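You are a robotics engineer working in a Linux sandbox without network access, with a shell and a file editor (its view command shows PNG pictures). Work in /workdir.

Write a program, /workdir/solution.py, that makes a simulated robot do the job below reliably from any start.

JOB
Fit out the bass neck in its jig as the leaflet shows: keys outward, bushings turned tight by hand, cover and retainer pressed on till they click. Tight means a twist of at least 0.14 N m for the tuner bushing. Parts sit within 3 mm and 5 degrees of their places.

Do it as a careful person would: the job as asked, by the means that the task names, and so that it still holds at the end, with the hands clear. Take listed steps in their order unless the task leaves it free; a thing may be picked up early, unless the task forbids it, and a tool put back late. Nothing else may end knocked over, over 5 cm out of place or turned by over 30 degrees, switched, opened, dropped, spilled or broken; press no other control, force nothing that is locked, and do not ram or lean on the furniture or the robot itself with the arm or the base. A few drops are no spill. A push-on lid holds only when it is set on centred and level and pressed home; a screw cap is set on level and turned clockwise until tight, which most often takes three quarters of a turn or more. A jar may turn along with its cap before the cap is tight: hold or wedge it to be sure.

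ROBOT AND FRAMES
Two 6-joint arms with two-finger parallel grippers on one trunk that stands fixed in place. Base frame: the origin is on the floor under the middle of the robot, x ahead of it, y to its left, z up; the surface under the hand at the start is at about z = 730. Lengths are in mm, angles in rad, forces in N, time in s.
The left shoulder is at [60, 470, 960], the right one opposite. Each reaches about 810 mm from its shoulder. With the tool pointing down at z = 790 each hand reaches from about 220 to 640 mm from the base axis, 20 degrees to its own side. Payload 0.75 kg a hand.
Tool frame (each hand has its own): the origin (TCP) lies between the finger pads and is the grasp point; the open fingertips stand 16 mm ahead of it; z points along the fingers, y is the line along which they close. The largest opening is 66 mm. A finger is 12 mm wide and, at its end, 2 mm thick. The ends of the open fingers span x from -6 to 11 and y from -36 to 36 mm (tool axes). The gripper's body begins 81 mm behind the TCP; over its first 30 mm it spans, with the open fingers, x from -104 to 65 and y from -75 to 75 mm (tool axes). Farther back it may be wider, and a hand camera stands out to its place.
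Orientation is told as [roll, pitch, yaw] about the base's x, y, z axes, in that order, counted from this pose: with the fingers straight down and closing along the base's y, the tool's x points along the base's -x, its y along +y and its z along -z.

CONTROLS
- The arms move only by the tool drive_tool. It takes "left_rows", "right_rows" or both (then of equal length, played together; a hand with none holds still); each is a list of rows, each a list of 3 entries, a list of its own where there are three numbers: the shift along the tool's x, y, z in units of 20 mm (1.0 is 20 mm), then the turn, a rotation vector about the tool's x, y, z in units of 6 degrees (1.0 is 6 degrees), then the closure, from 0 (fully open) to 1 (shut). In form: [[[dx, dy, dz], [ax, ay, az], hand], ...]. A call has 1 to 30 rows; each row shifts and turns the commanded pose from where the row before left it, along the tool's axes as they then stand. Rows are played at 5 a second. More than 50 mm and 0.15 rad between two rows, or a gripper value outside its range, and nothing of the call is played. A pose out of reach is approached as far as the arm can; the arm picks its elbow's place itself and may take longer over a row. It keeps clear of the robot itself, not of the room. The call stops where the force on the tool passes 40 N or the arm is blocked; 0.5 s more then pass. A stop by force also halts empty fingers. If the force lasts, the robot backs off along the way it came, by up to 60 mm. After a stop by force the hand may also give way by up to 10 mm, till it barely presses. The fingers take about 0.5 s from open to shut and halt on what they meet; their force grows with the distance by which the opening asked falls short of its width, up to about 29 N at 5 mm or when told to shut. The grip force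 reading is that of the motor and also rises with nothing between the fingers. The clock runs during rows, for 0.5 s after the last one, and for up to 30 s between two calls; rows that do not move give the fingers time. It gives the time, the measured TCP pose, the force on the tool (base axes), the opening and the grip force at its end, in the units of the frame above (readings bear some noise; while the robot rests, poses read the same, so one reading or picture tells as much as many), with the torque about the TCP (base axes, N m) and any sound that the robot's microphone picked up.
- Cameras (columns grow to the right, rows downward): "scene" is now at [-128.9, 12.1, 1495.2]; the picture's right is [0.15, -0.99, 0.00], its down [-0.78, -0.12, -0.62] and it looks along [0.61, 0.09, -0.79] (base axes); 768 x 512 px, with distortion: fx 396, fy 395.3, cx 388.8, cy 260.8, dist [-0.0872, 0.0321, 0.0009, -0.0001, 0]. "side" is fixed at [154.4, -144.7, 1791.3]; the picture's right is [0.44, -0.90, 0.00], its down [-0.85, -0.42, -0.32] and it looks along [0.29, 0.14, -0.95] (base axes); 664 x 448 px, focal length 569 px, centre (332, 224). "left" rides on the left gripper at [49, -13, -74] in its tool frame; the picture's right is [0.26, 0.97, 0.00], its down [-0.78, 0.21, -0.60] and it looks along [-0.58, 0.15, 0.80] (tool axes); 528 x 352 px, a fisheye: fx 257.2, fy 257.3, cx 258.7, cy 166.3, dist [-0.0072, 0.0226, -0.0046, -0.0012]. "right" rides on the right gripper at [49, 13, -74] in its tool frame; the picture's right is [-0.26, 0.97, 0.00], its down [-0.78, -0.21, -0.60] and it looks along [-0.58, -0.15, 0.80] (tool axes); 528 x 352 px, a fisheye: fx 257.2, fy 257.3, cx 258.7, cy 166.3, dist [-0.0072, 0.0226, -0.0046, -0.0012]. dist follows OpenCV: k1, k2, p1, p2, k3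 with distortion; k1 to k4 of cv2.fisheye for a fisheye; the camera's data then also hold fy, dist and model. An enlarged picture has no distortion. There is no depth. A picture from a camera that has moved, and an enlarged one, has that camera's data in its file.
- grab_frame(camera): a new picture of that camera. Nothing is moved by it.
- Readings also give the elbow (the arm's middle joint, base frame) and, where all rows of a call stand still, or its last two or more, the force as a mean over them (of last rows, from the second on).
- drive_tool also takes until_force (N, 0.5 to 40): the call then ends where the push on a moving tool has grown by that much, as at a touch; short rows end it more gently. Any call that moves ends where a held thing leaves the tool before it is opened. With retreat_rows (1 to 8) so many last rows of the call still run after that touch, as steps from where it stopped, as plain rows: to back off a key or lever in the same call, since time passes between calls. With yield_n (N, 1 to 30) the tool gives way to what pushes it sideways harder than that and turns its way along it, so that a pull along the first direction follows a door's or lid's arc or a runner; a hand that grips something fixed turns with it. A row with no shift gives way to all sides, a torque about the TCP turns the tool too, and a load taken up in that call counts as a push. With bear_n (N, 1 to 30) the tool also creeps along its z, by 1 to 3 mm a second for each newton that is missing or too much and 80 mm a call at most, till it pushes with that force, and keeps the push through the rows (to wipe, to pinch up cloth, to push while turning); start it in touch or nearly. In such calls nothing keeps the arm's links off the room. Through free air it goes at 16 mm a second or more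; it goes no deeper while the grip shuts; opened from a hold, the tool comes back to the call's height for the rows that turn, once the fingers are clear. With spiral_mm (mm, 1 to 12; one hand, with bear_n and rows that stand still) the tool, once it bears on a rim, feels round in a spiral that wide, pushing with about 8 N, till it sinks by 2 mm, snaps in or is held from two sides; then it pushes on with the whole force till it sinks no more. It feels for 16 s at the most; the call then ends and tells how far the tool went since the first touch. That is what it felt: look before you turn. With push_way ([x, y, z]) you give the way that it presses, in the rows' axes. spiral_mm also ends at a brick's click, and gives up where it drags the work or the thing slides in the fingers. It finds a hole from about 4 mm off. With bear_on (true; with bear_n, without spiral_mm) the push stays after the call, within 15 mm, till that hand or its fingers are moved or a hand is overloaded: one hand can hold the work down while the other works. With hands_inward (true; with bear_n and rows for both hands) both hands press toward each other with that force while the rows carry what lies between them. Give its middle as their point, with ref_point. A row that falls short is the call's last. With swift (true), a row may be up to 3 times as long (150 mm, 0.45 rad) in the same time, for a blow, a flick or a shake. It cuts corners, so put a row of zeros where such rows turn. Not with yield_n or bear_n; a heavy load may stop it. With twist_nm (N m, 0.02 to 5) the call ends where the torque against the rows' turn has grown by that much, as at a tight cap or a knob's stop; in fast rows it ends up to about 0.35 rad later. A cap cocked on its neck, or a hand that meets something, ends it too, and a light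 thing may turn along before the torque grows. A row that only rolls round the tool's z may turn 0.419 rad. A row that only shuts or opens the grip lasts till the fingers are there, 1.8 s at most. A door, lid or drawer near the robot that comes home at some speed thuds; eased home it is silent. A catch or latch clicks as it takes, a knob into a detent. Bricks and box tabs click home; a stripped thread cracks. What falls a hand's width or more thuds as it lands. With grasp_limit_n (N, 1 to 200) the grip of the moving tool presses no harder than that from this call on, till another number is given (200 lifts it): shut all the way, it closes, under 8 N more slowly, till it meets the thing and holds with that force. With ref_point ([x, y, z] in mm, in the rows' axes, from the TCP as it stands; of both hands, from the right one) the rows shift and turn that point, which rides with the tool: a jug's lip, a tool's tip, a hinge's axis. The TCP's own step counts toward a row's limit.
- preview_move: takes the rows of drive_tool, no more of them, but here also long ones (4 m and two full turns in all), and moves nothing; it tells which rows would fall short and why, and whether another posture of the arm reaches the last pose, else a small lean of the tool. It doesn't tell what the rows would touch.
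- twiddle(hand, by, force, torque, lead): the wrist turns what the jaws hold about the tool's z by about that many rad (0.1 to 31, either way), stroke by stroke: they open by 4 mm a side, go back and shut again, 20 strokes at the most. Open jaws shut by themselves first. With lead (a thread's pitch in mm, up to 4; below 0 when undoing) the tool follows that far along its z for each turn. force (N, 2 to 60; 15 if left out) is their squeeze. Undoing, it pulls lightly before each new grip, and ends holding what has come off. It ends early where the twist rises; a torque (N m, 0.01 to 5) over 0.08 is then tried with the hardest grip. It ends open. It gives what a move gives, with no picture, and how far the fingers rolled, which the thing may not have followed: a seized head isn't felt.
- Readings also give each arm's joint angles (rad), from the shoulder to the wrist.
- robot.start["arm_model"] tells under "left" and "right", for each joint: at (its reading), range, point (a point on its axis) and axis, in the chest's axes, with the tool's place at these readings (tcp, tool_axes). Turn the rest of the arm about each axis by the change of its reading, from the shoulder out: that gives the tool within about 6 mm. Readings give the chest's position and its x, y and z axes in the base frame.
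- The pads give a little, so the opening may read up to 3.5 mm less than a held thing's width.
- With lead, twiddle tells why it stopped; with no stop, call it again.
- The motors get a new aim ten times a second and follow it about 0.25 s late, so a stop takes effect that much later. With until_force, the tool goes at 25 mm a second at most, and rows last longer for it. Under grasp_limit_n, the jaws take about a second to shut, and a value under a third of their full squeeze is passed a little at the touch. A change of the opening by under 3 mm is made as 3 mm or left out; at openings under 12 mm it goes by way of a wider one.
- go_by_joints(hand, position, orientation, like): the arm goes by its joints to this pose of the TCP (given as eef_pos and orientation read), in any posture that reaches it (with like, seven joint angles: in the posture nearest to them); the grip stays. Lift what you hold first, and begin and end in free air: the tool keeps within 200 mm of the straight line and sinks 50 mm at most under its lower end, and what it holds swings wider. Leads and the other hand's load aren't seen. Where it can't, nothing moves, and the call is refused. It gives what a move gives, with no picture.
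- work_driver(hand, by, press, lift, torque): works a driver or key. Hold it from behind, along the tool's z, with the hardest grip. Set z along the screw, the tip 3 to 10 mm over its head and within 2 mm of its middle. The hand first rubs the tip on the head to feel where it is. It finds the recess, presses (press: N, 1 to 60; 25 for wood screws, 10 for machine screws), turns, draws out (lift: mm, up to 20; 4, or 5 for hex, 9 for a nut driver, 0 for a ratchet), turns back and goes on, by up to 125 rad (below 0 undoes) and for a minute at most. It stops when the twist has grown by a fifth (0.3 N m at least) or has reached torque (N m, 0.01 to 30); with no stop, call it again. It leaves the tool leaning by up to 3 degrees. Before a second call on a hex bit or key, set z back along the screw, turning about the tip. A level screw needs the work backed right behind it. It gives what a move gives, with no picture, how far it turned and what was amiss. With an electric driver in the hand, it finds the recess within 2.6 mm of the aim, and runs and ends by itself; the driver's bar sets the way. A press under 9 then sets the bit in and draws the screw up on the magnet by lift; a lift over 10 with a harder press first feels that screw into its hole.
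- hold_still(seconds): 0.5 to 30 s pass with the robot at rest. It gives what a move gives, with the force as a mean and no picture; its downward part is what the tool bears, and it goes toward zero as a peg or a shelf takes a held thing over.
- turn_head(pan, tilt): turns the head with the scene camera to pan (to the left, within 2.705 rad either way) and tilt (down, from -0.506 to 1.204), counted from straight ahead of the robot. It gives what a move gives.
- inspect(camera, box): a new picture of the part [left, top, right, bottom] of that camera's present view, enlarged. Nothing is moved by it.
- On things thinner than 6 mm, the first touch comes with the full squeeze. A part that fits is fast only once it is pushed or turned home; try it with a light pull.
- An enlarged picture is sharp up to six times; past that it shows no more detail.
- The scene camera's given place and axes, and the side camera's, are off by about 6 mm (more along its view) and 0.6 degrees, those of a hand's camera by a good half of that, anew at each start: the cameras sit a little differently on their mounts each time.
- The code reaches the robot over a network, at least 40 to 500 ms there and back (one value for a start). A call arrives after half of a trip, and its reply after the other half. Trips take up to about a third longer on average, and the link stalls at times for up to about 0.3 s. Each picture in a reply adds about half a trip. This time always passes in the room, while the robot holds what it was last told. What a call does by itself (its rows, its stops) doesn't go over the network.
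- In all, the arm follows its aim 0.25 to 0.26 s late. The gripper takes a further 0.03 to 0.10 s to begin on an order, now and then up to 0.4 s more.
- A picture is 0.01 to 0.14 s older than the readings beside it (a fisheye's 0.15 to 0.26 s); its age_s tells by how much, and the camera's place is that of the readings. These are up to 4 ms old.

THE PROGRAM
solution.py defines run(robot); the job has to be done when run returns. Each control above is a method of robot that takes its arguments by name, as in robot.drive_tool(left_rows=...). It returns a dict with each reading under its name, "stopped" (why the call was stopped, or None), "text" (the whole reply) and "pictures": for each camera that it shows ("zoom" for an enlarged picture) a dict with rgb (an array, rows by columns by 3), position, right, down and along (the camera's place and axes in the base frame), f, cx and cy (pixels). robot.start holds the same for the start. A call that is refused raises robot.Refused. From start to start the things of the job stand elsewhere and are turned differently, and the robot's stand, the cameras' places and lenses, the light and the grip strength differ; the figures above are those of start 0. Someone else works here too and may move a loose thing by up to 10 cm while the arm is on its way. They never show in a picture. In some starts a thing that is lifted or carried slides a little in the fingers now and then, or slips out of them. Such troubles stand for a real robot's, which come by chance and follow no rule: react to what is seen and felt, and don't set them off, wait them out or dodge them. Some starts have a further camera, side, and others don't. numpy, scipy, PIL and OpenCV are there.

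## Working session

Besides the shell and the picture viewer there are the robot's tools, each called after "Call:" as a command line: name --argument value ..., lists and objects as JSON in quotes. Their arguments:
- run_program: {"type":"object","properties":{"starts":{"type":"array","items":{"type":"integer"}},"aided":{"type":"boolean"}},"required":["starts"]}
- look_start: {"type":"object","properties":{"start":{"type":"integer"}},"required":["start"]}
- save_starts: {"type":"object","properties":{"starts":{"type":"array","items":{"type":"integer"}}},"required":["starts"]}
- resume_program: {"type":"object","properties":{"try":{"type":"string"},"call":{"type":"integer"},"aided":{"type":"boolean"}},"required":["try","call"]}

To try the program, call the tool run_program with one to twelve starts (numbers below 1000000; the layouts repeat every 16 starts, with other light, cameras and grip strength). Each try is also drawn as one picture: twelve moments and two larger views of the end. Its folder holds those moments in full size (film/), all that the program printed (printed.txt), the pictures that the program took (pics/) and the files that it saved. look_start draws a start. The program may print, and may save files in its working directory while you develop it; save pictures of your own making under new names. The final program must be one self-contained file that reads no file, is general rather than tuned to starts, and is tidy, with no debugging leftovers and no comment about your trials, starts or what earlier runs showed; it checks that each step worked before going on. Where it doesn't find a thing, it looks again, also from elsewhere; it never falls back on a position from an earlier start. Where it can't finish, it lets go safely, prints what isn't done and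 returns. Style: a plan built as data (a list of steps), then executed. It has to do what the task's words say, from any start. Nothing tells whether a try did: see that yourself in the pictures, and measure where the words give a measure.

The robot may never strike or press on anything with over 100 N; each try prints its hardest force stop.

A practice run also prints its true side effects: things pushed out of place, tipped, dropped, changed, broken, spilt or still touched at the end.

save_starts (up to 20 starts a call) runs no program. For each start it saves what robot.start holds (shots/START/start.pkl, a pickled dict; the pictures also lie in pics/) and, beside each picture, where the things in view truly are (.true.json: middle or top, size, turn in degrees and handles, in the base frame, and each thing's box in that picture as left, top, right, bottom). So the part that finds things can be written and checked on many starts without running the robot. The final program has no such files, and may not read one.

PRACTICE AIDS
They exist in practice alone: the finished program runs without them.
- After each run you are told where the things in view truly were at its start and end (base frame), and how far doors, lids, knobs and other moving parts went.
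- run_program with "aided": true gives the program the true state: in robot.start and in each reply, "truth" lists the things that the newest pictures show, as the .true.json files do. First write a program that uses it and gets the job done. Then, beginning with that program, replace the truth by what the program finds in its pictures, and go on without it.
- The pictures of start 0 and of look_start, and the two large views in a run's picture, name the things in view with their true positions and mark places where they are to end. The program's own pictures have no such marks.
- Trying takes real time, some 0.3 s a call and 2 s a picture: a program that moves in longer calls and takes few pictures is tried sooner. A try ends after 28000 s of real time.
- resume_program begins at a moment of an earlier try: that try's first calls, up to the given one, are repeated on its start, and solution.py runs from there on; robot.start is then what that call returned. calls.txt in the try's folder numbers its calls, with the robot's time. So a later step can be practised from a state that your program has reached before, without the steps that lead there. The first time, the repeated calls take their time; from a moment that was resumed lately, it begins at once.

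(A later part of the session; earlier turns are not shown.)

```bash
cd /workdir; cat src/e_parts.py; cat src/b_shape.py src/c_view.py
```

```text
# --------------------------------------------------------------------- parts
# The kit's frame has its origin on the mat under the middle of the neck as it is delivered,
# y along the neck toward its heel and x toward the jig.

TABLE_Z = -10.0
MAT = (-64.0, 457.0, -488.0, 348.0)
JIG_X, POCKET_Z, PLATE_Z, NECK_Z = 145.85, 12.0, 16.3, 27.0
HEAD_Z, SLOT_Z, BOARD_Z, NECK_BALANCE = 15.2, 21.7, 27.0, 22.0
FACE_Z = NECK_Z + HEAD_Z
HOLES = [(23.0, -200.3), (23.0, -252.3), (23.0, -304.3), (-23.0, -238.3), (-23.0, -290.3)]
NUT_Y, COVER_Y, RETAINER_XY = -123.0, -162.2, (-13.0, -200.3)
POST_TOP, WASHER_Z, TUBE_Z, HEX_Z, TAB_Z, PIN_Z = 51.5, 2.0, 10.5, 16.8, 6.5, 8.7
WASHER_PEGS = [(72.0, 6.0 + 56 * k) for k in range(5)]
BUSHING_PEGS = [(64.0, -392.2), (108.0, -448.2), (152.0, -392.2), (196.0, -448.2), (240.0, -392.2)]
NUT_TRAY, COVER_FRAME, RETAINER_BLOCK = (-8.0, -392.2), (-16.0, -448.2), (42.0, -448.2)
LEAFLET = np.vstack([ring(rectangle(266, 455, -436, -6), 0), ring(rectangle(418, 455, -436, -6), 268)])
UNSEEN = (0, 0, 0)


def around(centre, half_x, half_y, radius=0.0):
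    return rectangle(centre[0] - half_x, centre[0] + half_x, centre[1] - half_y, centre[1] + half_y, radius)


def hexagon(across):
    a = np.arange(6) * np.pi / 3
    return across / np.sqrt(3) * np.c_[np.cos(a), np.sin(a)]


def kit_shape():
    """The mat with its holders, the jig and the leaflet."""
    shape = Shape(2.5)
    shape.prism(rectangle(-120, 700, -1000, 900), TABLE_Z - 40, TABLE_Z, UNSEEN)
    shape.prism(rectangle(*MAT), TABLE_Z, 0, (0, 0, 0.3))
    shape.prism(rectangle(JIG_X - 37.6, JIG_X + 37.6, -188, 325, 6), 0, POCKET_Z, (0, 0, 0.4))
    shape.prism(rectangle(JIG_X - 45.9, JIG_X + 45.9, -330.2, -178.3, 6), 0, PLATE_Z, (0, 0, 1), 1)
    for x, y in HOLES:
        shape.mark(around((JIG_X + x, y - np.sign(x) * 2.5), 13.35, 15.85), PLATE_Z, bright=-1)
    shape.prism(rectangle(JIG_X - 32, JIG_X + 32, 270.3, 314.9), POCKET_Z, NECK_Z, (0.5, 0.5, 1))
    wall = np.array([[31.2, POCKET_Z], [38.1, POCKET_Z], [38.1, 40.4], [34.5, 40.4], [31.2, 36.4]])
    for s, ends in ((1, (312.2, 273.2)), (-1, (273.2, 312.2))):
        shape.loft(*[np.c_[JIG_X + s * wall[:, 0], np.full(5, y), wall[:, 1]] for y in ends])
    shape.prism(around(NUT_TRAY, 28.4, 8.95, 2), 0, 4.4, (0, 0, 1), 1)
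    shape.prism(around(COVER_FRAME, 7, 13.5, 1), 0, 9.3, UNSEEN)
    shape.prism(around(RETAINER_BLOCK, 6.95, 6.95, 2), 0, 9.3, (0, 0, 1), 1)
    for x, y in BUSHING_PEGS:
        shape.prism(circle(4.1, x, y, 12), 0, 7.9, (0, 0.5, 1), 1)
    for x, y in WASHER_PEGS:
        shape.prism(circle(7.2, x, y, 12), 0, 8, UNSEEN).prism(circle(5.05, x, y, 12), 8, 11.2, (0, 0, 1), 1)
    return shape.loft(*np.split(LEAFLET, 2), UNSEEN).done()


def neck_half_width(y):
    return 22.4 + 8.0 * (y + 119.9) / 449.2


def neck_shape():
    shape = Shape(2.5)
    tip = rounded([[-41.7, -310.5], [41.7, -331], [41.7, -179], [-41.7, -205.3]], 6)[:10]
    outline = np.vstack([tip, [[41.7, -179], [22.6, -145.3], [-22.6, -145.3], [-41.7, -205.3]]])
    shape.prism(outline, 0, HEAD_Z, (0, 0, 1))
    for x, y in HOLES:
        shape.mark(circle(7.33, x, y), HEAD_Z, bright=-1)
    shape.mark(circle(2.3, *RETAINER_XY, 12), HEAD_Z, bright=-1).mark(around((0, COVER_Y), 3.8, 9.35), HEAD_Z, bright=-1)
    shape.loft(ring(rectangle(-22.6, 22.6, -145.3, -126.1), HEAD_Z), ring(rectangle(-22.5, 22.5, -129, -126.1), 25), UNSEEN)
    shape.prism(rectangle(-22.5, 22.5, -145.3, -119.9), 0, HEAD_Z, UNSEEN)
    shape.prism(rectangle(-22.5, 22.5, -126.1, -119.9), HEAD_Z, SLOT_Z, UNSEEN)
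    shape.prism(np.array([[-22.3, -119.9], [22.3, -119.9], [30.3, 329.3], [-30.3, 329.3]]), 0, BOARD_Z, (0, 0, 0.4))
    for y in -120.1 + 635.4 * (1 - 2 ** (-np.arange(1, 22) / 12)):
        w = neck_half_width(y) - 1.5
        for s in (1, -1):
            shape.line((-w, y + 1.05 * s, BOARD_Z + 0.7), (w, y + 1.05 * s, BOARD_Z + 0.7), Z, Z, weight=0.4, bright=-s)
    return shape.done()


def tuner_shape():
    """Its origin is under the post; the key points along x."""
    def shaft(radius, x0, x1):
        return [np.c_[np.full(12, x), circle(radius, -11.4, 9, 12)] for x in (x0, x1)]

    key = np.array([[31.8, -6.6], [47, -15.1], [55.5, -12.1], [55.5, 12.1], [47, 15.1], [31.8, 6.6]]) - (0, 11.4)
    shape = Shape(1.5)
    shape.prism(circle(12.9, n=32), 0, 15, (0.3, 0.3, 1)).prism(rectangle(-12.8, 12.8, -17.9, -5.2, 2.5), 0, 15, (0.3, 0.3, 1))
    shape.prism(circle(6.8), 15, 18.7, (0.3, 0, 0.5)).prism(circle(4.6), 18.7, 40, (0, 1, 0))
    shape.prism(circle(3.6), 40, 47, UNSEEN).prism(circle(4.7), 47, 50.5, (0, 1, 0.5))
    shape.loft(ring(circle(4.7), 50.5), ring(circle(3.6), POST_TOP), (0, 0, 1))
    shape.loft(*shaft(4.2, 12, 16.7), (0, 0.5, 0.3)).loft(*shaft(2.5, 16.7, 33), (0, 0.5, 0))
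    return shape.prism(rounded(key, 3), 6.5, 11.4, (0.2, 0, 1)).done()


def washer_shape():
    shape = Shape(1.0).prism(circle(10.75, n=32), 0, 1.5, (0.3, 0, 0.5))
    shape.loft(ring(circle(10.75, n=32), 1.5), ring(circle(10.25, n=32), WASHER_Z), (0, 0, 1))
    return shape.mark(circle(6.3), WASHER_Z).done()


def bushing_shape():
    shape = Shape(1.0).prism(circle(5.9), 0, TUBE_Z, (0.5, 0.5, 0)).prism(hexagon(18.9), TUBE_Z, HEX_Z, (0.5, 0.3, 1))
    shape.prism(circle(9.3), HEX_Z, 17.4, (0, 0, 1))
    return shape.mark(circle(5.0), 17.4).mark(circle(5.0), 0, face=-Z).done()


def nut_shape():
    shape = Shape(1.0).prism(around((0, 0), 22.5, 2.5), 0, 9, (0.5, 0.5, 1))
    for x, side in itertools.product(np.arange(-2, 3) * 9.0, (1, -1)):
        shape.line((x + 0.7 * side, -2.5, 9), (x + 0.7 * side, 2.5, 9), Z, Z)
    return shape.done()


def cover_shape():
    """Its wide end points along y."""
    def outline(less):
        narrow, wide, half = 5.85 - less, 10.8 - less, 15.4 - less
        return rounded([[-narrow, -half], [narrow, -half], [wide, half], [-wide, half]], 2.5 - less)

    shape = Shape(1.0).prism(around((0, 0), 2.8, 8.4), 0, TAB_Z, (0.5, 0.5, 0))
    shape.prism(outline(0), TAB_Z, 9.7, (1, 0, 0.3))
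    return shape.loft(ring(outline(0), 9.7), ring(outline(0.6), 10.3), (0, 0, 0.7)).done()


def retainer_shape():
    shape = Shape(1.0).prism(circle(2.0, n=12), 0, PIN_Z, (0.5, 1, 0)).prism(circle(4.6, n=16), PIN_Z, 11.4, (0.7, 0.5, 0))
    shape.prism(circle(8.0), 11.4, 17.2, (1, 1, 0.5))
    return shape.loft(ring(circle(8.0), 17.2), ring(circle(7.0), 18.4), (0, 0, 1)).done()


def finger_shape(side):
    """One finger in the tool's frame, with the hand shut."""
    def section(x0, x1, y0, y1, z):
        return ring(rectangle(x0, x1, *sorted((side * y0, side * y1))), z)

    shape = Shape(1.5).loft(section(-21.7, 19.3, 5.5, 27, -40), section(-1.5, 8.9, 0, 0.7, 16), (0, 1, 1))
    return shape.loft(section(-29, 27, 7, 30, -81), section(-29, 27, 5.5, 27, -40), UNSEEN).done()


def palm_shape():
    """The gripper's body and its camera in the tool's frame, with some room round them."""
    shape = Shape(12).prism(rectangle(-108, 69, -79, 79), -200, -77)
    return shape.prism(rectangle(30, 72, -36, 36), -77, -63).done()


SHAPES = {"kit": kit_shape(), "neck": neck_shape(), "tuner": tuner_shape(), "washer": washer_shape(),
          "bushing": bushing_shape(), "nut": nut_shape(), "cover": cover_shape(), "retainer": retainer_shape(),
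          "finger": finger_shape(1), "thumb": finger_shape(-1), "palm": palm_shape()}
# -------------------------------------------------------------------- shapes


def circle(radius, x=0.0, y=0.0, n=24):
    a = (np.arange(n) + 0.5) * 2 * np.pi / n
    return np.c_[x + radius * np.cos(a), y + radius * np.sin(a)]


def rounded(corners, radius):
    """An anticlockwise convex outline with its corners rounded off."""
    corners, out = np.asarray(corners, float), []
    for before, here, after in zip(np.roll(corners, 1, 0), corners, np.roll(corners, -1, 0)):
        u, v = unit(here - before), unit(after - here)
        turn = np.arctan2(u[0] * v[1] - u[1] * v[0], u @ v)
        centre = here + unit(v - u) * radius / np.cos(turn / 2)
        a = np.arctan2(-u[0], u[1]) + np.linspace(0, turn, 5)
        out.extend(centre + radius * np.c_[np.cos(a), np.sin(a)])
    return np.array(out)


def rectangle(x0, x1, y0, y1, radius=0.0):
    corners = np.array([[x0, y0], [x1, y0], [x1, y1], [x0, y1]], float)
    return rounded(corners, radius) if radius else corners


def ring(outline, z):
    return np.c_[outline, np.broadcast_to(z, len(outline))]


class Shape:
    """A rigid thing as convex solids, with points along the edges that a camera can see."""

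    def __init__(self, step):
        self.step = step
        self.solids = []
        self.rows = []

    def line(self, a, b, face, other_face, smooth=False, weight=1.0, bright=0):
        """An edge between two faces; seen from face, it is brighter on its left (1) or right (-1)."""
        a, b = np.asarray(a, float), np.asarray(b, float)
        size = length(b - a)
        n = max(1, int(round(size / self.step)))
        for k in range(n):
            self.rows.append(np.r_[a + (b - a) * (k + 0.5) / n, (b - a) / size, face, other_face,
                                   smooth, weight * size / n, bright])
        return self

    def mark(self, outline, z, weight=1.0, bright=0, face=Z):
        """The rim of a hole or an inlay in a level face."""
        points = ring(outline, z)
        for a, b in zip(points, np.roll(points, -1, 0)):
            self.line(a, b, face, face, weight=weight, bright=bright * face[2])
        return self

    def loft(self, lower, upper, weights=(1.0, 1.0, 1.0), bright=0):
        """A solid between two rings; weights tell how well its foot, sides and top rim show."""
        after, above = np.roll(lower, -1, 0), np.roll(upper, -1, 0)
        sides = unit(np.cross(above - lower, upper - after))
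        top = unit(np.cross(upper, above).sum(0))
        foot = -unit(np.cross(lower, after).sum(0))
        normals = np.vstack([sides, foot, top])
        corners = np.vstack([lower, upper])
        self.solids.append((normals, (corners @ normals.T).max(0), corners))
        for k, side in enumerate(sides):
            if weights[0]:
                self.line(lower[k], after[k], foot, side, weight=weights[0])
            if weights[1]:
                self.line(lower[k], upper[k], sides[k - 1], side, sides[k - 1] @ side > 0.8, weights[1])
            if weights[2]:
                self.line(upper[k], above[k], top, side, weight=weights[2], bright=bright)
        return self

    def prism(self, outline, z0, z1, weights=(1.0, 1.0, 1.0), bright=0):
        return self.loft(ring(outline, z0), ring(outline, z1), weights, bright)

    def distance(self, points):
        """About how far each point is outside the shape."""
        return np.min([(points @ normals.T - offsets).max(1) for normals, offsets, _ in self.solids], 0)

    def clearance(self, points, cap):
        """The same, but no more than cap, which is quicker."""
        near = ((self.boxes[:, 0] < points.max(0) + cap) & (self.boxes[:, 1] > points.min(0) - cap)).all(1)
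        least = np.full(len(points), float(cap))
        for k in np.flatnonzero(near):
            least = np.minimum(least, (self.solids[k][0] @ points.T - self.solids[k][1][:, None]).max(0))
        return least

    def inside(self, points, margin=0.0):
        return self.distance(points) < margin

    def done(self):
        """Pack the edge points, leaving out seams between solids that join flush."""
        rows = np.array(self.rows).reshape(-1, 15)
        P, A, B = rows[:, 0:3], rows[:, 6:9], rows[:, 9:12]
        seam = self.inside(P, -0.1)
        for one, two in ((A, B), (B, A)):
            beyond = P + 0.3 * unit(two - one * (one * two).sum(1, keepdims=True))
            flush = self.inside(beyond - 0.15 * one) & ~self.inside(beyond + 0.15 * one)
            seam |= flush & ((one * two).sum(1) < 0.8)
        self.rows = rows[~seam]
        self.corners = np.vstack([solid[2] for solid in self.solids] + [P])
        self.boxes = np.array([(c.min(0), c.max(0)) for _, _, c in self.solids])
        self.middle = (self.corners.min(0) + self.corners.max(0)) / 2
        self.radius = np.linalg.norm(self.corners - self.middle, axis=1).max()
        self.balls = [(c.mean(0), np.linalg.norm(c - c.mean(0), axis=1).max()) for _, _, c in self.solids]
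        return self

    def hides(self, points, eye, margin=-0.15):
        """Which points lie behind this shape as seen from eye (all in its own frame)."""
        hidden = np.zeros(len(points), bool)
        rays = eye - points
        squares = (rays * rays).sum(1)
        for (normals, offsets, _), (centre, radius) in zip(self.solids, self.balls):
            along = np.clip(((centre - points) * rays).sum(1) / squares, 0, 1)
            miss = points + along[:, None] * rays - centre
            near = np.flatnonzero(~hidden & ((miss * miss).sum(1) < (radius + margin + 1) ** 2))
            if len(near):
                room = offsets + margin - points[near] @ normals.T
                rate = rays[near] @ normals.T + 1e-9
                enter = np.where(rate < 0, room / rate, 0).max(1)
                leave = np.where(rate > 0, room / rate, 1).min(1)
                hidden[near] = np.maximum(enter, 0) < np.minimum(leave, 1)
        return hidden

    def showing(self, eye):
        """The edge points that face eye and that the shape itself does not hide."""
        rows = self.rows
        rays = eye - rows[:, 0:3]
        one, two = (rays * rows[:, 6:9]).sum(1) > 0, (rays * rows[:, 9:12]).sum(1) > 0
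        rows = rows[np.where(rows[:, 12] > 0, one != two, one | two)]
        return rows[~self.hides(rows[:, 0:3], eye)]


def joined(members):
    """Shapes at given poses as one."""
    whole = Shape(members[0][0].step)
    for shape, T in members:
        R, rows = T[:3, :3], shape.rows
        whole.solids += [(normals @ R.T, offsets + normals @ R.T @ T[:3, 3], apply(T, corners))
                         for normals, offsets, corners in shape.solids]
        whole.rows += list(np.c_[apply(T, rows[:, :3]), rows[:, 3:12] @ np.kron(np.eye(3), R.T), rows[:, 12:]])
    return whole.done()
# ------------------------------------------------------------------ pictures


class View:
    """A picture with its camera; T is the camera's pose (right, down, along)."""

    def __init__(self, picture):
        u, _, v = np.linalg.svd(np.array([picture["right"], picture["down"], picture["along"]]).T)
        self.T = pose(u @ v, picture["position"])
        self.f = np.array([picture["f"], picture.get("fy", picture["f"])])
        self.c = np.array([picture["cx"], picture["cy"]]) - 0.5
        self.model = picture.get("model")
        self.k = picture.get("dist")
        self.rgb = np.asarray(picture["rgb"])
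        self.size = np.array(self.rgb.shape[1::-1])
        self.image = cv2.GaussianBlur(self.rgb.astype(np.float32), (0, 0), 0.7)
        self.blind = np.zeros(self.rgb.shape[:2], np.uint8)
        self.gate = np.ones(self.rgb.shape[:2], np.float32)

    @property
    def eye(self):
        return self.T[:3, 3]

    def pixels(self, local):
        k = self.k
        if self.model == "fisheye":
            r = np.hypot(local[..., 0], local[..., 1]) + 1e-9
            t = np.minimum(np.arctan2(r, local[..., 2]), 1.5)
            s = t * t
            scale = t * (1 + s * (k[0] + s * (k[1] + s * (k[2] + s * k[3])))) / r
            return local[..., :2] * scale[..., None] * self.f + self.c
        u = local[..., :2] / np.maximum(local[..., 2:], 1e-3)
        if self.model == "radial":
            x, y = u[..., 0], u[..., 1]
            s = x * x + y * y
            scale = 1 + s * (k[0] + s * (k[1] + s * k[4]))
            u = np.stack([x * scale + 2 * k[2] * x * y + k[3] * (s + 2 * x * x),
                          y * scale + k[2] * (s + 2 * y * y) + 2 * k[3] * x * y], -1)
        return u * self.f + self.c

    def project(self, points):
        return self.pixels((np.asarray(points, float) - self.eye) @ self.T[:3, :3])

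    def within(self, uv, border=3):
        """Which pixels lie in the picture and outside its blind parts."""
        ok = ((uv > border) & (uv < self.size - 1 - border)).all(-1)
        whole = np.where(ok[..., None], uv + 0.5, 0).astype(int)
        return ok & (self.blind[whole[..., 1], whole[..., 0]] == 0)

    def sample(self, uv, image=None):
        uv = np.asarray(uv, np.float32)
        flat = uv.reshape(-1, uv.shape[-2] if uv.ndim > 2 else 1, 2)
        image = self.image if image is None else image
        parts = [cv2.remap(image, flat[k:k + 30000], None, cv2.INTER_LINEAR, borderMode=cv2.BORDER_REPLICATE)
                 for k in range(0, len(flat), 30000)]
        return np.concatenate(parts).reshape(uv.shape[:-1] + image.shape[2:])

    def blank(self, corners):
        """Make the picture blind where it shows the convex body with these corners."""
        local = apply(inv(self.T), corners)
        local[:, 2] = np.maximum(local[:, 2], 5)
        outline = cv2.convexHull(np.clip(self.pixels(local), -3000, 3000).astype(np.int32))
        cv2.fillConvexPoly(self.blind, outline, 1)
        cv2.polylines(self.blind, [outline], True, 1, 6)

    def edges(self, uv, normals, bright, reach, keep=4):
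        """Offsets and strengths (0 to 1) of the best edges that cross each search line."""
        steps = np.arange(-reach - 2, reach + 3.0)
        line = uv[:, None] + steps[:, None] * normals[:, None]
        aside = 1.2 * normals[:, None, ::-1] * (1, -1)
        one, two = self.sample(line + aside), self.sample(line - aside)
        colour = (one + two + self.sample(line)) / 3
        across = np.linalg.norm(colour[:, 2:] - colour[:, :-2], axis=2) / 2
        along = np.linalg.norm(one - two, axis=2)[:, 1:-1] / 2.4
        a, b, c = across[:, :-2], across[:, 1:-1], across[:, 2:]
        contrast = b / (2.0 + 0.04 * colour[:, 2:-2].mean(2))
        strength = contrast ** 2 / (1 + contrast ** 2) / (1 + (along[:, 1:-1] / (0.4 * b + 0.3)) ** 4)
        strength *= ((b >= a) & (b > c) & self.within(line[:, 2:-2], 1)) * self.sample(line[:, 2:-2], self.gate)
        strength *= (colour[:, 3:-1] - colour[:, 1:-3]).sum(2) * bright[:, None] >= 0
        offsets = steps[2:-2] + 0.5 * (a - c) / np.minimum(a - 2 * b + c, -1e-6)
        best = np.argsort(-strength, 1)[:, :keep]
        strength = np.take_along_axis(strength, best, 1)
        return np.where(strength > 0, np.take_along_axis(offsets, best, 1), 0), strength


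class Trace:
    """The edge points of a shape at a pose that one view shows."""

    def __init__(self, view, shape, T, others=(), most=500):
        rows = shape.showing(apply(inv(T), view.eye))
        rows = rows[view.within(view.project(apply(T, rows[:, :3])))]
        for other, place in others:
            back = inv(place)
            rows = rows[~other.hides(apply(back @ T, rows[:, :3]), apply(back, view.eye))]
        stride = len(rows) // most + 1
        rows = rows[::stride]
        self.view, self.points, self.bright = view, rows[:, :3], rows[:, 14]
        world = apply(T, self.points)
        self.uv = view.project(world)
        tangents = view.project(world + rows[:, 3:6] @ T[:3, :3].T * 0.1) - self.uv
        self.normals = unit(tangents)[:, ::-1] * (1, -1)
        self.span = np.linalg.norm(tangents, axis=1) * 10 * rows[:, 13] * stride
        slopes = np.stack([((view.project(world + 0.1 * e) - self.uv) * self.normals).sum(1) * 10
                           for e in np.eye(3)], 1)
        self.scale = np.linalg.norm(slopes, axis=1)
        self.jacobian = np.c_[slopes, np.cross(world - T[:3, 3], slopes)]
        self.offsets = self.strength = np.zeros((0, 1))

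    def search(self, reach):
        if len(self.uv):
            self.offsets, self.strength = self.view.edges(self.uv, self.normals, self.bright, int(reach))
        return self

    def moved(self, T):
        return ((self.view.project(apply(T, self.points)) - self.uv) * self.normals).sum(1)

    def pull(self, moved, blur):
        """For each point: how far its edge lies, and how sure that match is."""
        misses = self.offsets - moved[:, None]
        weights = self.strength * np.exp(-0.5 * (misses / blur[:, None]) ** 2)
        total = weights.sum(1)
        return (weights * misses).sum(1) / (total + 1e-9), total / (total + 0.15)

    def support(self):
        """Per point, how well an edge of the picture backs it up (0 to 1)."""
        self.search(3)
        slack = np.hypot(0.9, 0.25 * self.scale)
        return (self.strength * np.exp(-0.5 * (self.offsets / slack[:, None]) ** 2)).max(1)


class Fit:
    """A pose, what the edges alone tell about it, the share of them found and their length."""

    def __init__(self, T, information, score, span):
        self.T, self.information, self.score, self.span = T, information, score, span


def rate(view, shape, T, others=()):
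    trace = Trace(view, shape, T, others)
    span = trace.span.sum()
    return (trace.support() @ trace.span / span if span else 0.0), span


def refine(view, shape, T, prior, cov, others=(), blurs=(4.0, 2.0, 1.0), noise=0.12):
    """Draw a shape from the pose T onto the picture's edges; prior and cov tell what is expected."""
    firmness, information = np.linalg.inv(cov), np.zeros((6, 6))
    for blur in blurs:
        trace = Trace(view, shape, T, others).search(2.5 * blur + 2)
        for _ in range(4 if len(trace.uv) else 0):
            miss, sure = trace.pull(trace.moved(T), np.hypot(blur, 0.2 * trace.scale))
            weight = sure * trace.span / 12 / (0.15 * blur ** 2 + (noise * trace.scale) ** 2)
            information = trace.jacobian.T @ (trace.jacobian * weight[:, None])
            drive = firmness @ gap(T, prior) + trace.jacobian.T @ (weight * miss)
            T = nudged(T, 1.3 * np.linalg.solve(firmness + information, drive))
    return Fit(T, information, *rate(view, shape, T, others))


def match(view, shape, prior, cov, others=(), tries=24):
    """The best fit near the expected pose, from as many first guesses as its doubt calls for."""
    trace = Trace(view, shape, prior, others)
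    if trace.span.sum() < 30:
        return Fit(prior, np.zeros((6, 6)), 0.0, 0.0)
    doubt = np.sqrt(np.average(((trace.jacobian @ cov) * trace.jacobian).sum(1), weights=trace.span))
    blurs = [b for b in (12.0, 8.0, 5.0, 3.0) if b < 1.5 * doubt][-4:] + [2.0, 1.0]
    guesses = np.random.default_rng(0).multivariate_normal(np.zeros(6), cov, int(np.clip(doubt - 2, 0, tries)))
    fits = [refine(view, shape, nudged(prior, guess), prior, 3 * cov, others, blurs)
            for guess in [np.zeros(6), *guesses]]
    firmness = np.linalg.inv(cov)
    return max(fits, key=lambda fit: fit.score * min(1.0, 1.3 * fit.span / trace.span.sum())
               - 0.002 * gap(prior, fit.T) @ firmness @ gap(prior, fit.T))
```

View /tmp/a.png

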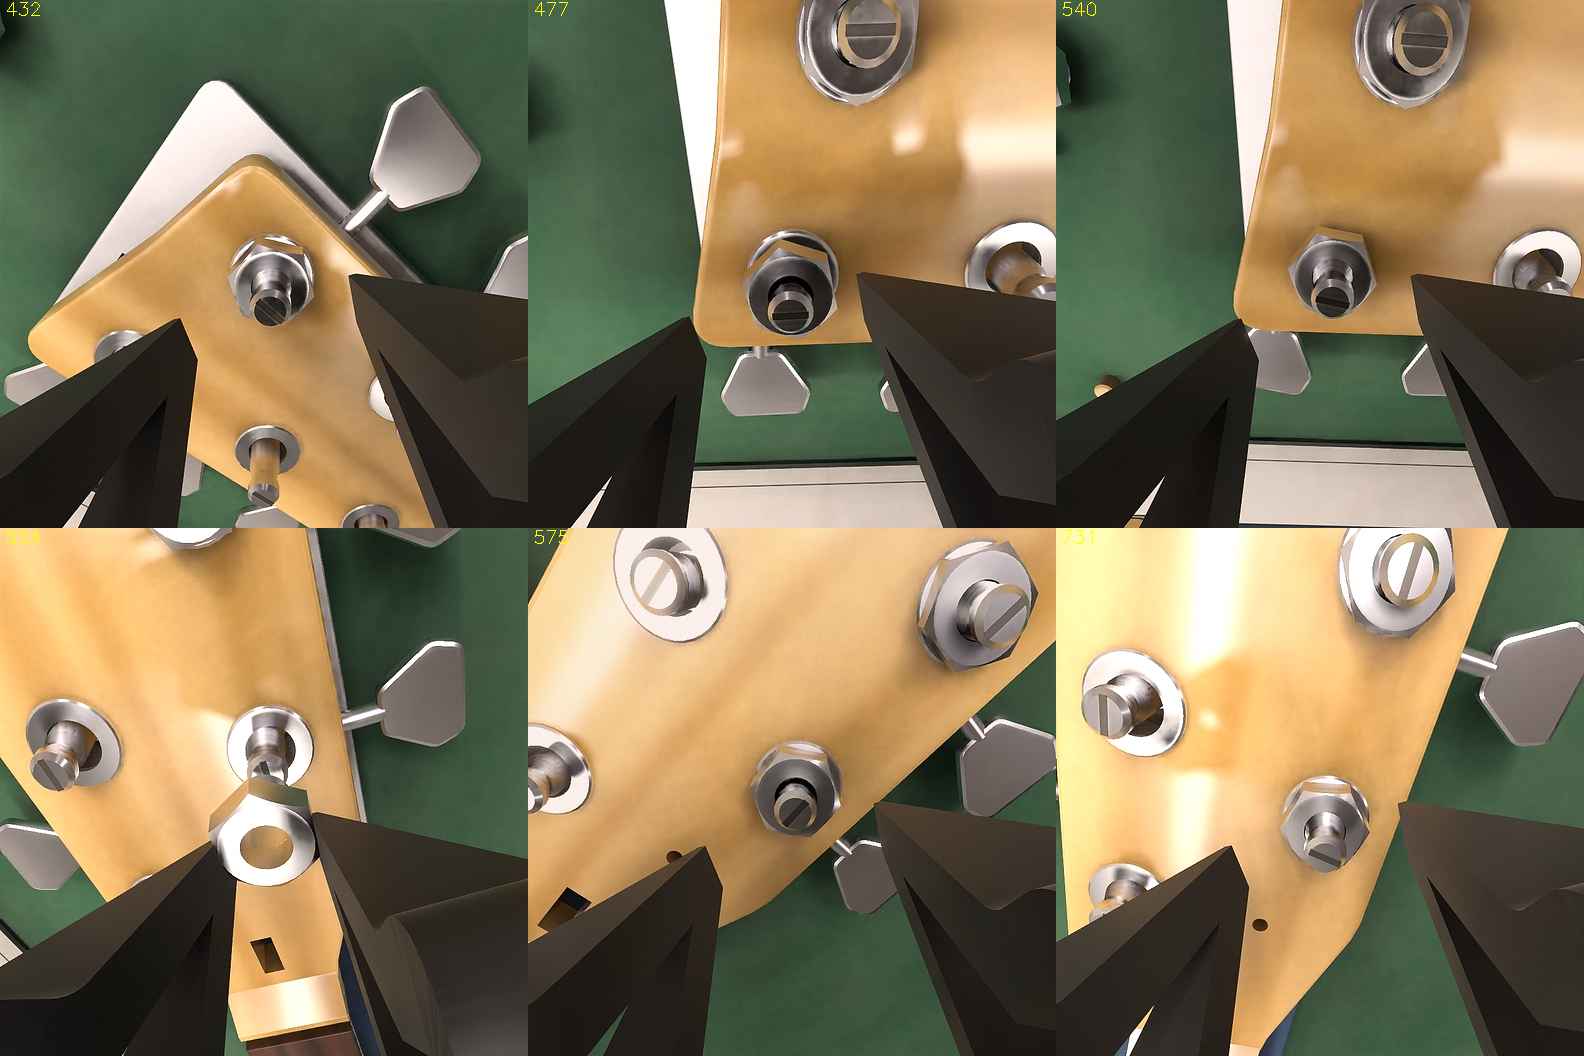

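```bash
cd /workdir; cat dev/lg dev/sub.py dev/off.py dev/mk; ls runs | tail -20
```

```text
#!/usr/bin/env python
# lg RUN a b [regex to drop]: log lines between two calls
import sys,re,glob
a,b=int(sys.argv[2]),int(sys.argv[3]); drop=sys.argv[4] if len(sys.argv)>4 else '^$'; n=0
for l in open(sorted(glob.glob("/workdir/runs/"+sys.argv[1]+"*"))[0]+'/log.txt'):
    m=re.match(r'\s*\[(\d+)\]',l) or re.search(r'call (\d+)',l)
    if m: n=int(m[1])
    if a<=n<=b and not re.search(drop,l) and 'checkpoint' not in l: print(re.sub(r'\s+',' ',l).replace('[ ','[').replace(' ]',']').replace('array','').strip()[:170])
def sub(f,a,b):
    f='/workdir/'+f; s=open(f).read(); assert s.count(a)==1,(f,a,s.count(a)); open(f,'w').write(s.replace(a,b))
def cut(f,a,b,new):
    """replace from marker a up to (not including) marker b (None = end)"""
    f='/workdir/'+f; s=open(f).read(); assert s.count(a)==1,(f,a,s.count(a)); i=s.index(a); j=len(s) if b is None else s.index(b,i+1); open(f,'w').write(s[:i]+new+s[j:])
exec(open('/workdir/dev/lib.py').read()); exec(open('/workdir/dev/harness.py').read())
print=builtins.print
class R: start=dict(t=0); Refused=None
def state(p): return restore(Proxy(R()),glob.glob('/workdir/runs/'+p)[0])
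#!/bin/bash
# mk EXPERIMENT.py : solution.py = sources + harness + experiment
cd /workdir; { for f in src/[a-y]_*.py dev/harness.py "$@"; do cat $f; echo; echo; done; } > solution.py; python -c "import ast;ast.parse(open('/workdir/solution.py').read())"
038_start110
038_start111
039_start5
040_start5
041_start5
042_start5
043_start5
044_start0
044_start12
044_start3
044_start7
045_start1
045_start10
045_start15
045_start4
046_start15
047_start11
047_start3
047_start7
047_start8
```

```bash
cd /workdir; dev/lg 047_start8 395 541 | cut -c1-130
```

```text
[395] look r kit:0.96/505 neck:0.77/591 tuner:0.84/663 bushing:0.78/693 d[-0.44 0.04 -1.93 | 0.1 0.3 7.1]
[400] settle 4x [-1.18 -0.57 -0.8]
[401] push [-1. 0.12 -0.73] F [0.9 1.3 -0.4] w 17.9 Mz 0.06
[402] push [-0.47 0.92 2.08] F [-5.7 -5.6 -0.1] w 33.9 Mz -0.02
[405] settle 3x [-0.38 -0.46 -0.61]
[406] push [-0.38 -0.76 -1.01] F [2.6 1. 0.9] w 17.9 Mz 0.03
[407] push [-0.89 -0.47 -0.63] F [-0.8 -0.2 -1.3] w 33.9 Mz -0.01
[408] push [-0.18 -0.36 -0.41] F [-4.1 -2.8 0.5] w 17.9 Mz 0.02
[409] push [-1.27 -0.68 -1.71] F [4.1 5. -0.3] w 33.9 Mz -0.02
[413] settle 4x [1.83 -1.17 0.29]
[414] push [-1.87 0.91 0.57] F [0.4 3.3 1.] w 18.2 Mz 0.01
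[415] push [0.72 0.73 2.07] F [-6.3 -5.3 -1.3] w 34.2 Mz 0.03
[416] settle 1x [-0.58 -0.08 -1.32]
[417] push [0.02 -0.67 -1.12] F [0.4 0.3 -2.4] w 18.2 Mz 0.04
[418] push [-0.21 0.14 -1.33] F [-1.9 -1.6 -0.2] w 34.2 Mz -0.00
[419] push [-0.39 -0.37 -0.62] F [0.5 -0.5 0.3] w 18.2 Mz 0.04
[420] push [-0.07 -0.18 0.98] F [0.5 0.8 -0.2] w 34.2 Mz 0.02
[421] push [-0.07 -0.07 0.39] F [-5.5 -5. -0.5] w 18.2 Mz 0.03
[422] push [0.73 -0.06 1.69] F [2.1 2.8 -0.4] w 34.2 Mz -0.03
[423] push [-0.08 0.42 0.98] F [-1.4 -1.3 0.3] w 18.2 Mz 0.06
[424] push [0.51 1.14 1.27] F [-2.7 -2.6 -0.8] w 34.2 Mz 0.06
[425] push [-0.26 0.63 1.4] F [-6. -5.1 -0.1] w 17.9 Mz -0.14 STOP
[426] push [-0.25 0.64 1.41] F [-5.4 -3.4 -0.2] w 17.9 Mz 0.19
[427] push [-0.16 0.64 1.3] F [-0.4 -1.3 1.3] w 17.9 Mz 0.23
[428] push [-0.06 0.74 1.3] F [-4.6 -3.8 -0.2] w 17.9 Mz 0.32
[429] push [0.03 0.64 1.3] F [-0.9 0. 1.1] w 17.9 Mz 0.36
[430] grip 34 -> 33.9 0.1
[431] move [-0.93 0.29 -1.18] F [-0.9 -0.1 -0.3]
[432] look r kit:0.95/575 neck:0.74/617 tuner:0.78/596 bushing:0.53/441 d[0.41 0.09 -6.24 | -0.5 -0.1 -0.7]
#### step 14 turn bushing 2 tight call 432 t 1094.9
[435] look r kit:0.94/353
[435] examine bushing [197. -380. -0.] -> [('bushing', ([197.6, -380.5, 0.2]), 'up', ([0. , -0.01, 1.]), 35)] ['bushing:0.78/562']
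[435] t=1099.5 plan bushing right final=True from [198. -380. 0.] to [168. -304. 34.] tilt 5 5 w=18.9 d=2.0 cpu 0.4
[437] look r kit:0.92/166 bushing:0.79/754
[440] settle 3x [0.93 -0.2 0.27]
[441] look r bushing:0.80/837
[443] grip 0 -> 17.9 32.9
[444] move [-0.48 -0.45 -0.51] F [-5.2 -2.3 -1.]
[445] look r bushing:0.77/641
[447] look r kit:0.95/289 neck:0.79/476 tuner:0.62/107! bushing:0.82/628
[450] settle 3x [-0.54 -0.06 0.98]
[451] look r kit:0.93/306 neck:0.77/435 tuner:0.72/88! bushing:0.81/633
[452] move [0.32 0.25 -0.74] F [-3. -2.1 -1.2]
[453] push [-0.68 -0.67 -5.05] F [-4.5 -2.8 -2.] w 17.9 Mz -0.01
[454] move [0.58 0.29 -0.45] F [2.2 0.1 6.]
[455] grip 27 -> 26.9 0.2
[456] move [0.03 0.37 -1.71] F [5.7 3.6 -0.1]
[457] look r kit:0.95/281 neck:0.77/531 tuner:0.82/362 bushing:0.69/704 d[0.09 0.00 4.59 | 0.1 0.3 -0.4]
[461] settle 3x [1.65 0.21 -2.03]
[462] push [0.64 0.72 1.26] F [3.9 3.5 4.4] w 34.2 Mz -0.05
[463] grip 24 -> 24.0 0.0
[464] push [-0.26 2.05 0.77] F [6.59 6.67 4.77] w 24.0 Mz -0.01
[465] grip 34 -> 33.9 0.0
[466] move [0.38 0.66 -0.53] F [-5.7 -4.7 -1.2]
[467] look r kit:0.99/243 neck:0.76/480 tuner:0.84/440 bushing:0.79/720 d[-0.08 -0.25 4.25 | -0.3 0.0 -1.6]
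[471] settle 3x [1.41 -0.23 -0.31]
[472] push [0.28 -0.91 1.07] F [-2.6 -2.4 2.3] w 33.6 Mz -0.00
[473] grip 24 -> 24.6 0.0
[474] push [-0.1 1.39 0.57] F [-3.65 -1.39 1.13] w 25.0 Mz 0.02
[475] grip 34 -> 33.9 0.2
[476] move [-0.96 -2.89 -6.59] F [7.9 6.1 -1.2]
[477] look r kit:0.96/255 neck:0.79/486 tuner:0.85/453 bushing:0.79/706 d[-0.17 -0.19 -1.67 | -0.0 0.2 -1.9]
[482] settle 4x [2.11 0.39 4.89]
[483] push [1.53 -0.7 4.02] F [4. 1.7 7.8] w 17.9 Mz 0.07
[484] push [0.07 -0.42 1.03] F [-6.5 -5.6 -0.9] w 33.9 Mz -0.04
[485] push [0.18 0.5 0.75] F [-1.4 -0.7 1.1] w 17.9 Mz 0.03
[486] push [0.38 -0.01 1.93] F [-8.6 -6.9 -0.5] w 33.9 Mz -0.00
[489] settle 3x [-0.43 -0.23 0.02]
[490] push [0.98 0.21 0.46] F [1.6 -0.5 1.6] w 17.9 Mz 0.02
[491] push [0.48 0.9 2.64] F [-7.3 -5. -0.2] w 33.9 Mz -0.03
[495] settle 4x [-0.52 -1.33 -0.87]
[496] push [0.25 0.2 -0.99] F [-8.5 -6.8 0.] w 17.9 Mz 0.09
[497] push [-0.63 0.38 -0.79] F [1.3 2. 0.1] w 33.9 Mz -0.01
[498] push [1.17 -1.3 -0.86] F [1.9 0.4 0.2] w 17.9 Mz 0.00
[499] push [0.37 0.19 1.72] F [-7.7 -6.1 0.6] w 33.9 Mz -0.05
[500] push [0.47 -0.5 1.44] F [-2.5 -2.6 0.1] w 17.9 Mz 0.05
[501] push [0.79 0.29 3.45] F [-7.6 -6.3 -0.6] w 33.9 Mz -0.01
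[505] settle 4x [-0.54 -1.41 -3.37]
[506] push [1.08 0.28 0.52] F [4.1 3. -0.1] w 20.2 Mz 0.03
[507] push [0.96 0.9 1.62] F [-0.7 -0.8 0.2] w 34.2 Mz -0.02
[508] push [1.57 0.01 1.83] F [6.1 4. 5.5] w 17.9 Mz -0.08 STOP
[509] push [1.48 -0.1 1.94] F [-3.3 -1.8 -2.1] w 17.9 Mz 0.04
[510] push [0.38 -0.71 3.23] F [-11.6 -7.7 -3.4] w 17.9 Mz 0.05
[511] push [1.19 -0.31 2.25] F [-6.4 -5.1 -2.5] w 17.9 Mz 0.09
[512] push [1.37 -0.39 2.14] F [9.7 7.4 5.4] w 17.9 Mz 0.04
[513] push [0.68 -0.81 2.44] F [-8.5 -4.4 -3.9] w 17.9 Mz 0.09
[514] push [1.09 -0.79 2.07] F [10.4 8.4 4.7] w 17.9 Mz 0.03
[515] push [0.99 -0.9 2.16] F [1.4 2.2 2.8] w 17.9 Mz 0.04
[516] push [0.49 -1.09 2.26] F [-9.3 -5.6 -1.6] w 17.9 Mz 0.12
[517] push [0.59 -1.1 2.16] F [-6.5 -4.8 -1.6] w 17.9 Mz 0.10
[518] push [0.8 -0.9 2.17] F [1. 1. -0.1] w 17.9 Mz 0.05
[519] push [0.7 -1.01 2.17] F [-10.8 -8.4 0.2] w 17.9 Mz 0.05
[520] push [1.28 0.01 1.76] F [-3.6 -3.4 -0.1] w 33.9 Mz -0.01
[521] push [1.56 0.12 2.14] F [6.2 4.8 3.4] w 17.9 Mz -0.13 STOP
[522] push [1.55 0.12 2.12] F [-3.4 -1.8 0.1] w 17.9 Mz 0.08
[523] push [1.36 0.11 2.12] F [3. 3.2 2.6] w 17.9 Mz 0.13
[524] push [1.16 0.12 2.13] F [6.2 4.6 0.2] w 17.9 Mz 0.09
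[525] push [0.77 0.2 2.23] F [-4.3 -2.6 -3.5] w 17.9 Mz 0.18
[526] push [0.78 0.2 2.14] F [2.7 1.9 0.2] w 17.9 Mz 0.11
[527] push [0.39 0.39 3.05] F [-10.1 -7.5 -3.9] w 17.9 Mz 0.18
[528] push [0.66 0.41 1.83] F [8.5 6.3 6.2] w 17.9 Mz 0.11
[529] push [0.76 0.41 1.92] F [1.6 1.4 3.5] w 17.9 Mz 0.22
[530] push [0.17 0.49 2.52] F [-4.6 -2.9 -2.] w 17.9 Mz 0.18
[531] push [0.27 0.5 2.03] F [-5. -4.5 -1.7] w 17.9 Mz 0.20
[532] push [0.86 0.61 1.83] F [6.9 6.1 6.7] w 17.9 Mz 0.17
[533] push [1.58 0.51 2.35] F [-12. -8.1 0.8] w 17.9 Mz 0.25
[534] push [1.57 0.61 1.84] F [-6. -3.8 0.6] w 17.9 Mz 0.28
[535] push [1.44 0.82 2.1] F [6.1 4.1 4.9] w 18.2 Mz 0.16
[536] push [0.89 1.1 3.55] F [-11.4 -7.2 -3.5] w 18.2 Mz 0.40
[537] push [1.26 1.32 2.04] F [8.3 5.6 6.6] w 18.2 Mz 0.29
[538] grip 34 -> 34.2 0.1
[539] move [1.68 0.56 -0.89] F [5.7 3.9 0.5]
[540] look r kit:0.98/262 neck:0.80/490 tuner:0.44/391! bushing:0.71/591 d[-0.25 0.61 -5.74 | -0.3 0.2 11.3]
#### step 15 turn bushing 3 tight call 540 t 1367.5
```

```bash
cd /workdir; ls runs/047_start8 | grep -v -E '^(ov_|view_|state_)'; cat runs/047_start8/printed.txt | head -30; ls runs/047_start8/film
```

```text
calls.txt
film
film.png
log.txt
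pics
printed.txt
solution.py
Could not turn bushing 3 tight: a bushing is not down on its washer.
!!   at call 731
Could not turn bushing 3 tight: a bushing is not down on its washer.
!!   at call 746
Could not turn bushing 3 tight: a bushing is not down on its washer.
!!   at call 761
!! gave up at step 15 call 763
== done 12:363 13:432 14:540 t 1832.4
00_0s.png
01_62s.png
02_122s.png
03_180s.png
04_256s.png
05_438s.png
06_609s.png
07_940s.png
08_1107s.png
09_1301s.png
10_1607s.png
11_1833s.png
```

```bash
cd /workdir; dev/lg 047_start7 270 330 | cut -c1-140 | head -70; grep -h "Could not" runs/047_start*/printed.txt runs/045_start*/printed.txt | sort | uniq -c
```

```text
[270] look r kit:0.90/1201 neck:0.93/734 tuner:0.64/1180 d[0.02 0.26 -0.81 | 1.3 0.4 -0.7]
#### step 7 lay the neck over the posts call 270 t 647.9
[270] t=647.9 plan neck left final=True from [0. 0. -0.] to [146. 0. 27.] tilt 25 25 w=50.8 d=8 cpu 0.0
[274] look l kit:0.83/161 neck:0.87/1562
[275] settle 1x [-0.83 0.29 -0.53]
[276] look l kit:0.79/152 neck:0.87/1550
[278] grip 0 -> 49.8 32.9
[279] move [1.06 -0.55 -0.49] F [3.5 -3.1 -8.1]
[280] look l kit:0.87/312 neck:0.87/1655
[282] look r kit:0.92/1050
[283] move [0.47 -0.15 0.38] F [-1. 1.4 -9.7]
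[284] look l kit:0.77/266 neck:0.84/1130
[286] look r kit:0.89/431 neck:0.80/992
[289] settle 3x [1.29 0.41 2.18]
[290] look r kit:0.90/494 neck:0.88/953
[291] move [0.78 -0.66 3.36] F [-9.7 6.4 -6.4]
[292] look r kit:0.91/490 neck:0.87/913
[293] move [-4.72 2.36 -23.16] F [7.6 -5. -10.8]
[296] settle 3x [-0.23 -0.93 -2.32]
[297] look r kit:0.83/470 neck:0.79/971 d[-0.22 -1.24 1.89 | -4.1 0.5 -0.0]
[298] move [2.93 -1.25 12.16] F [-3.6 3.2 -6.]
[299] look r kit:0.89/511 tuner:0.00/0! neck:0.88/933
[300] move [-1.45 1.06 -10.55] F [0. -1.2 -10.2]
[302] settle 2x [0.13 0.61 0.66]
[303] look r kit:0.85/487 neck:0.86/966 d[0.10 -0.39 0.53 | -2.3 -0.2 -0.0]
[304] move [2.54 -0.59 8.63] F [-3.8 2.8 -6.5]
[305] look r kit:0.91/493 neck:0.88/925
[306] move [-0.57 0.19 -10.12] F [6.8 -6.4 -8.]
[307] settle 1x [0.49 -0.28 -0.61]
[308] look r kit:0.85/485 neck:0.81/975 d[-0.30 -0.58 1.80 | -2.7 0.5 -0.1]
[309] move [2.73 -1.16 8.64] F [-2. 1.7 -6.3]
[310] look r kit:0.91/494 neck:0.88/916 d[-0.21 0.51 -0.80 | 0.1 -0.2 0.1]
Could not lay the neck over the posts: a place is out of reach.
!! at call 310
[314] grip 62 -> 61.9 0.0
[315] t=739.7 plan neck left final=True from [141. 2. 50.] to [146. 0. 27.] tilt 30 30 w=50.8 d=8 cpu 0.0
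[318] look l kit:0.76/293 neck:0.23/1756!
Could not lay the neck over the posts: a neck is not where it was seen.
!! at call 318
[319] grip 66 -> 65.9 0.1
Could not lay the neck over the posts: the neck is not seen lying flat.
      1 Could not lay the neck over the posts: a neck is not where it was seen.
      1 Could not lay the neck over the posts: a place is out of reach.
      1 Could not lay the neck over the posts: the neck is not seen lying flat.
      1 Could not press the retainer on: the retainer does not click.
      1 Could not put washer 1 on its post: the fingers did not close on the washer.
      1 Could not put washer 1 on its post: the washer is not in the fingers as it should be.
      1 Could not put washer 3 on its post: stopped in row 3 (left hand): the force on the tool passed its limit at 40 N (the readings are from after the stop); the commanded pose is now the measured one.
      2 Could not put washer 3 on its post: the fingers did not close on the washer.
      3 Could not put washer 4 on its post: no washer is found.
      3 Could not put washer 5 on its post: no way is seen to carry the washer.
      1 Could not put washer 5 on its post: the fingers did not close on the washer.
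      3 Could not put washer 5 on its post: the fingers do not get round the washer.
      1 Could not set tuner 1 in its pocket, key outward: the tuner does not go in.
      1 Could not set tuner 3 in its pocket, key outward: a tuner is not where it was seen.
      1 Could not set tuner 3 in its pocket, key outward: stopped in row 5 (left hand): the held thing left the tool; the commanded pose is now the measured one.
      3 Could not set tuner 5 in its pocket, key outward: left hand out of reach, approached as far as the arm can.
      1 Could not set tuner 5 in its pocket, key outward: the tuner does not sit right.
      3 Could not turn bushing 1 tight: a bushing does not pass its washer.
      1 Could not turn bushing 2 tight: stopped in row 1 (right hand): the force on the tool passed its limit at 40 N (the readings are from after the stop); the commanded pose is now the measured one.
      3 Could not turn bushing 3 tight: a bushing is not down on its washer.
```

```bash
cd /workdir; sed -n '289,300p' runs/047_start7/calls.txt | cut -c1-420; ls runs/047_start7/pics | head -5; ls runs/047_start7/pics | wc -l; du -sh runs
```

```text
289 693.8 s drive_tool
290 693.9 s inspect
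291 696.8 s drive_tool
292 696.9 s inspect
293 699.6 s drive_tool
294 701.4 s drive_tool
295 703.2 s drive_tool
296 704.9 s drive_tool
297 705.0 s inspect
298 709.2 s drive_tool
299 709.2 s inspect
300 711.9 s drive_tool
000_left.json
000_left.png
000_right.json
000_right.png
000_scene.json
292
11G	runs
```

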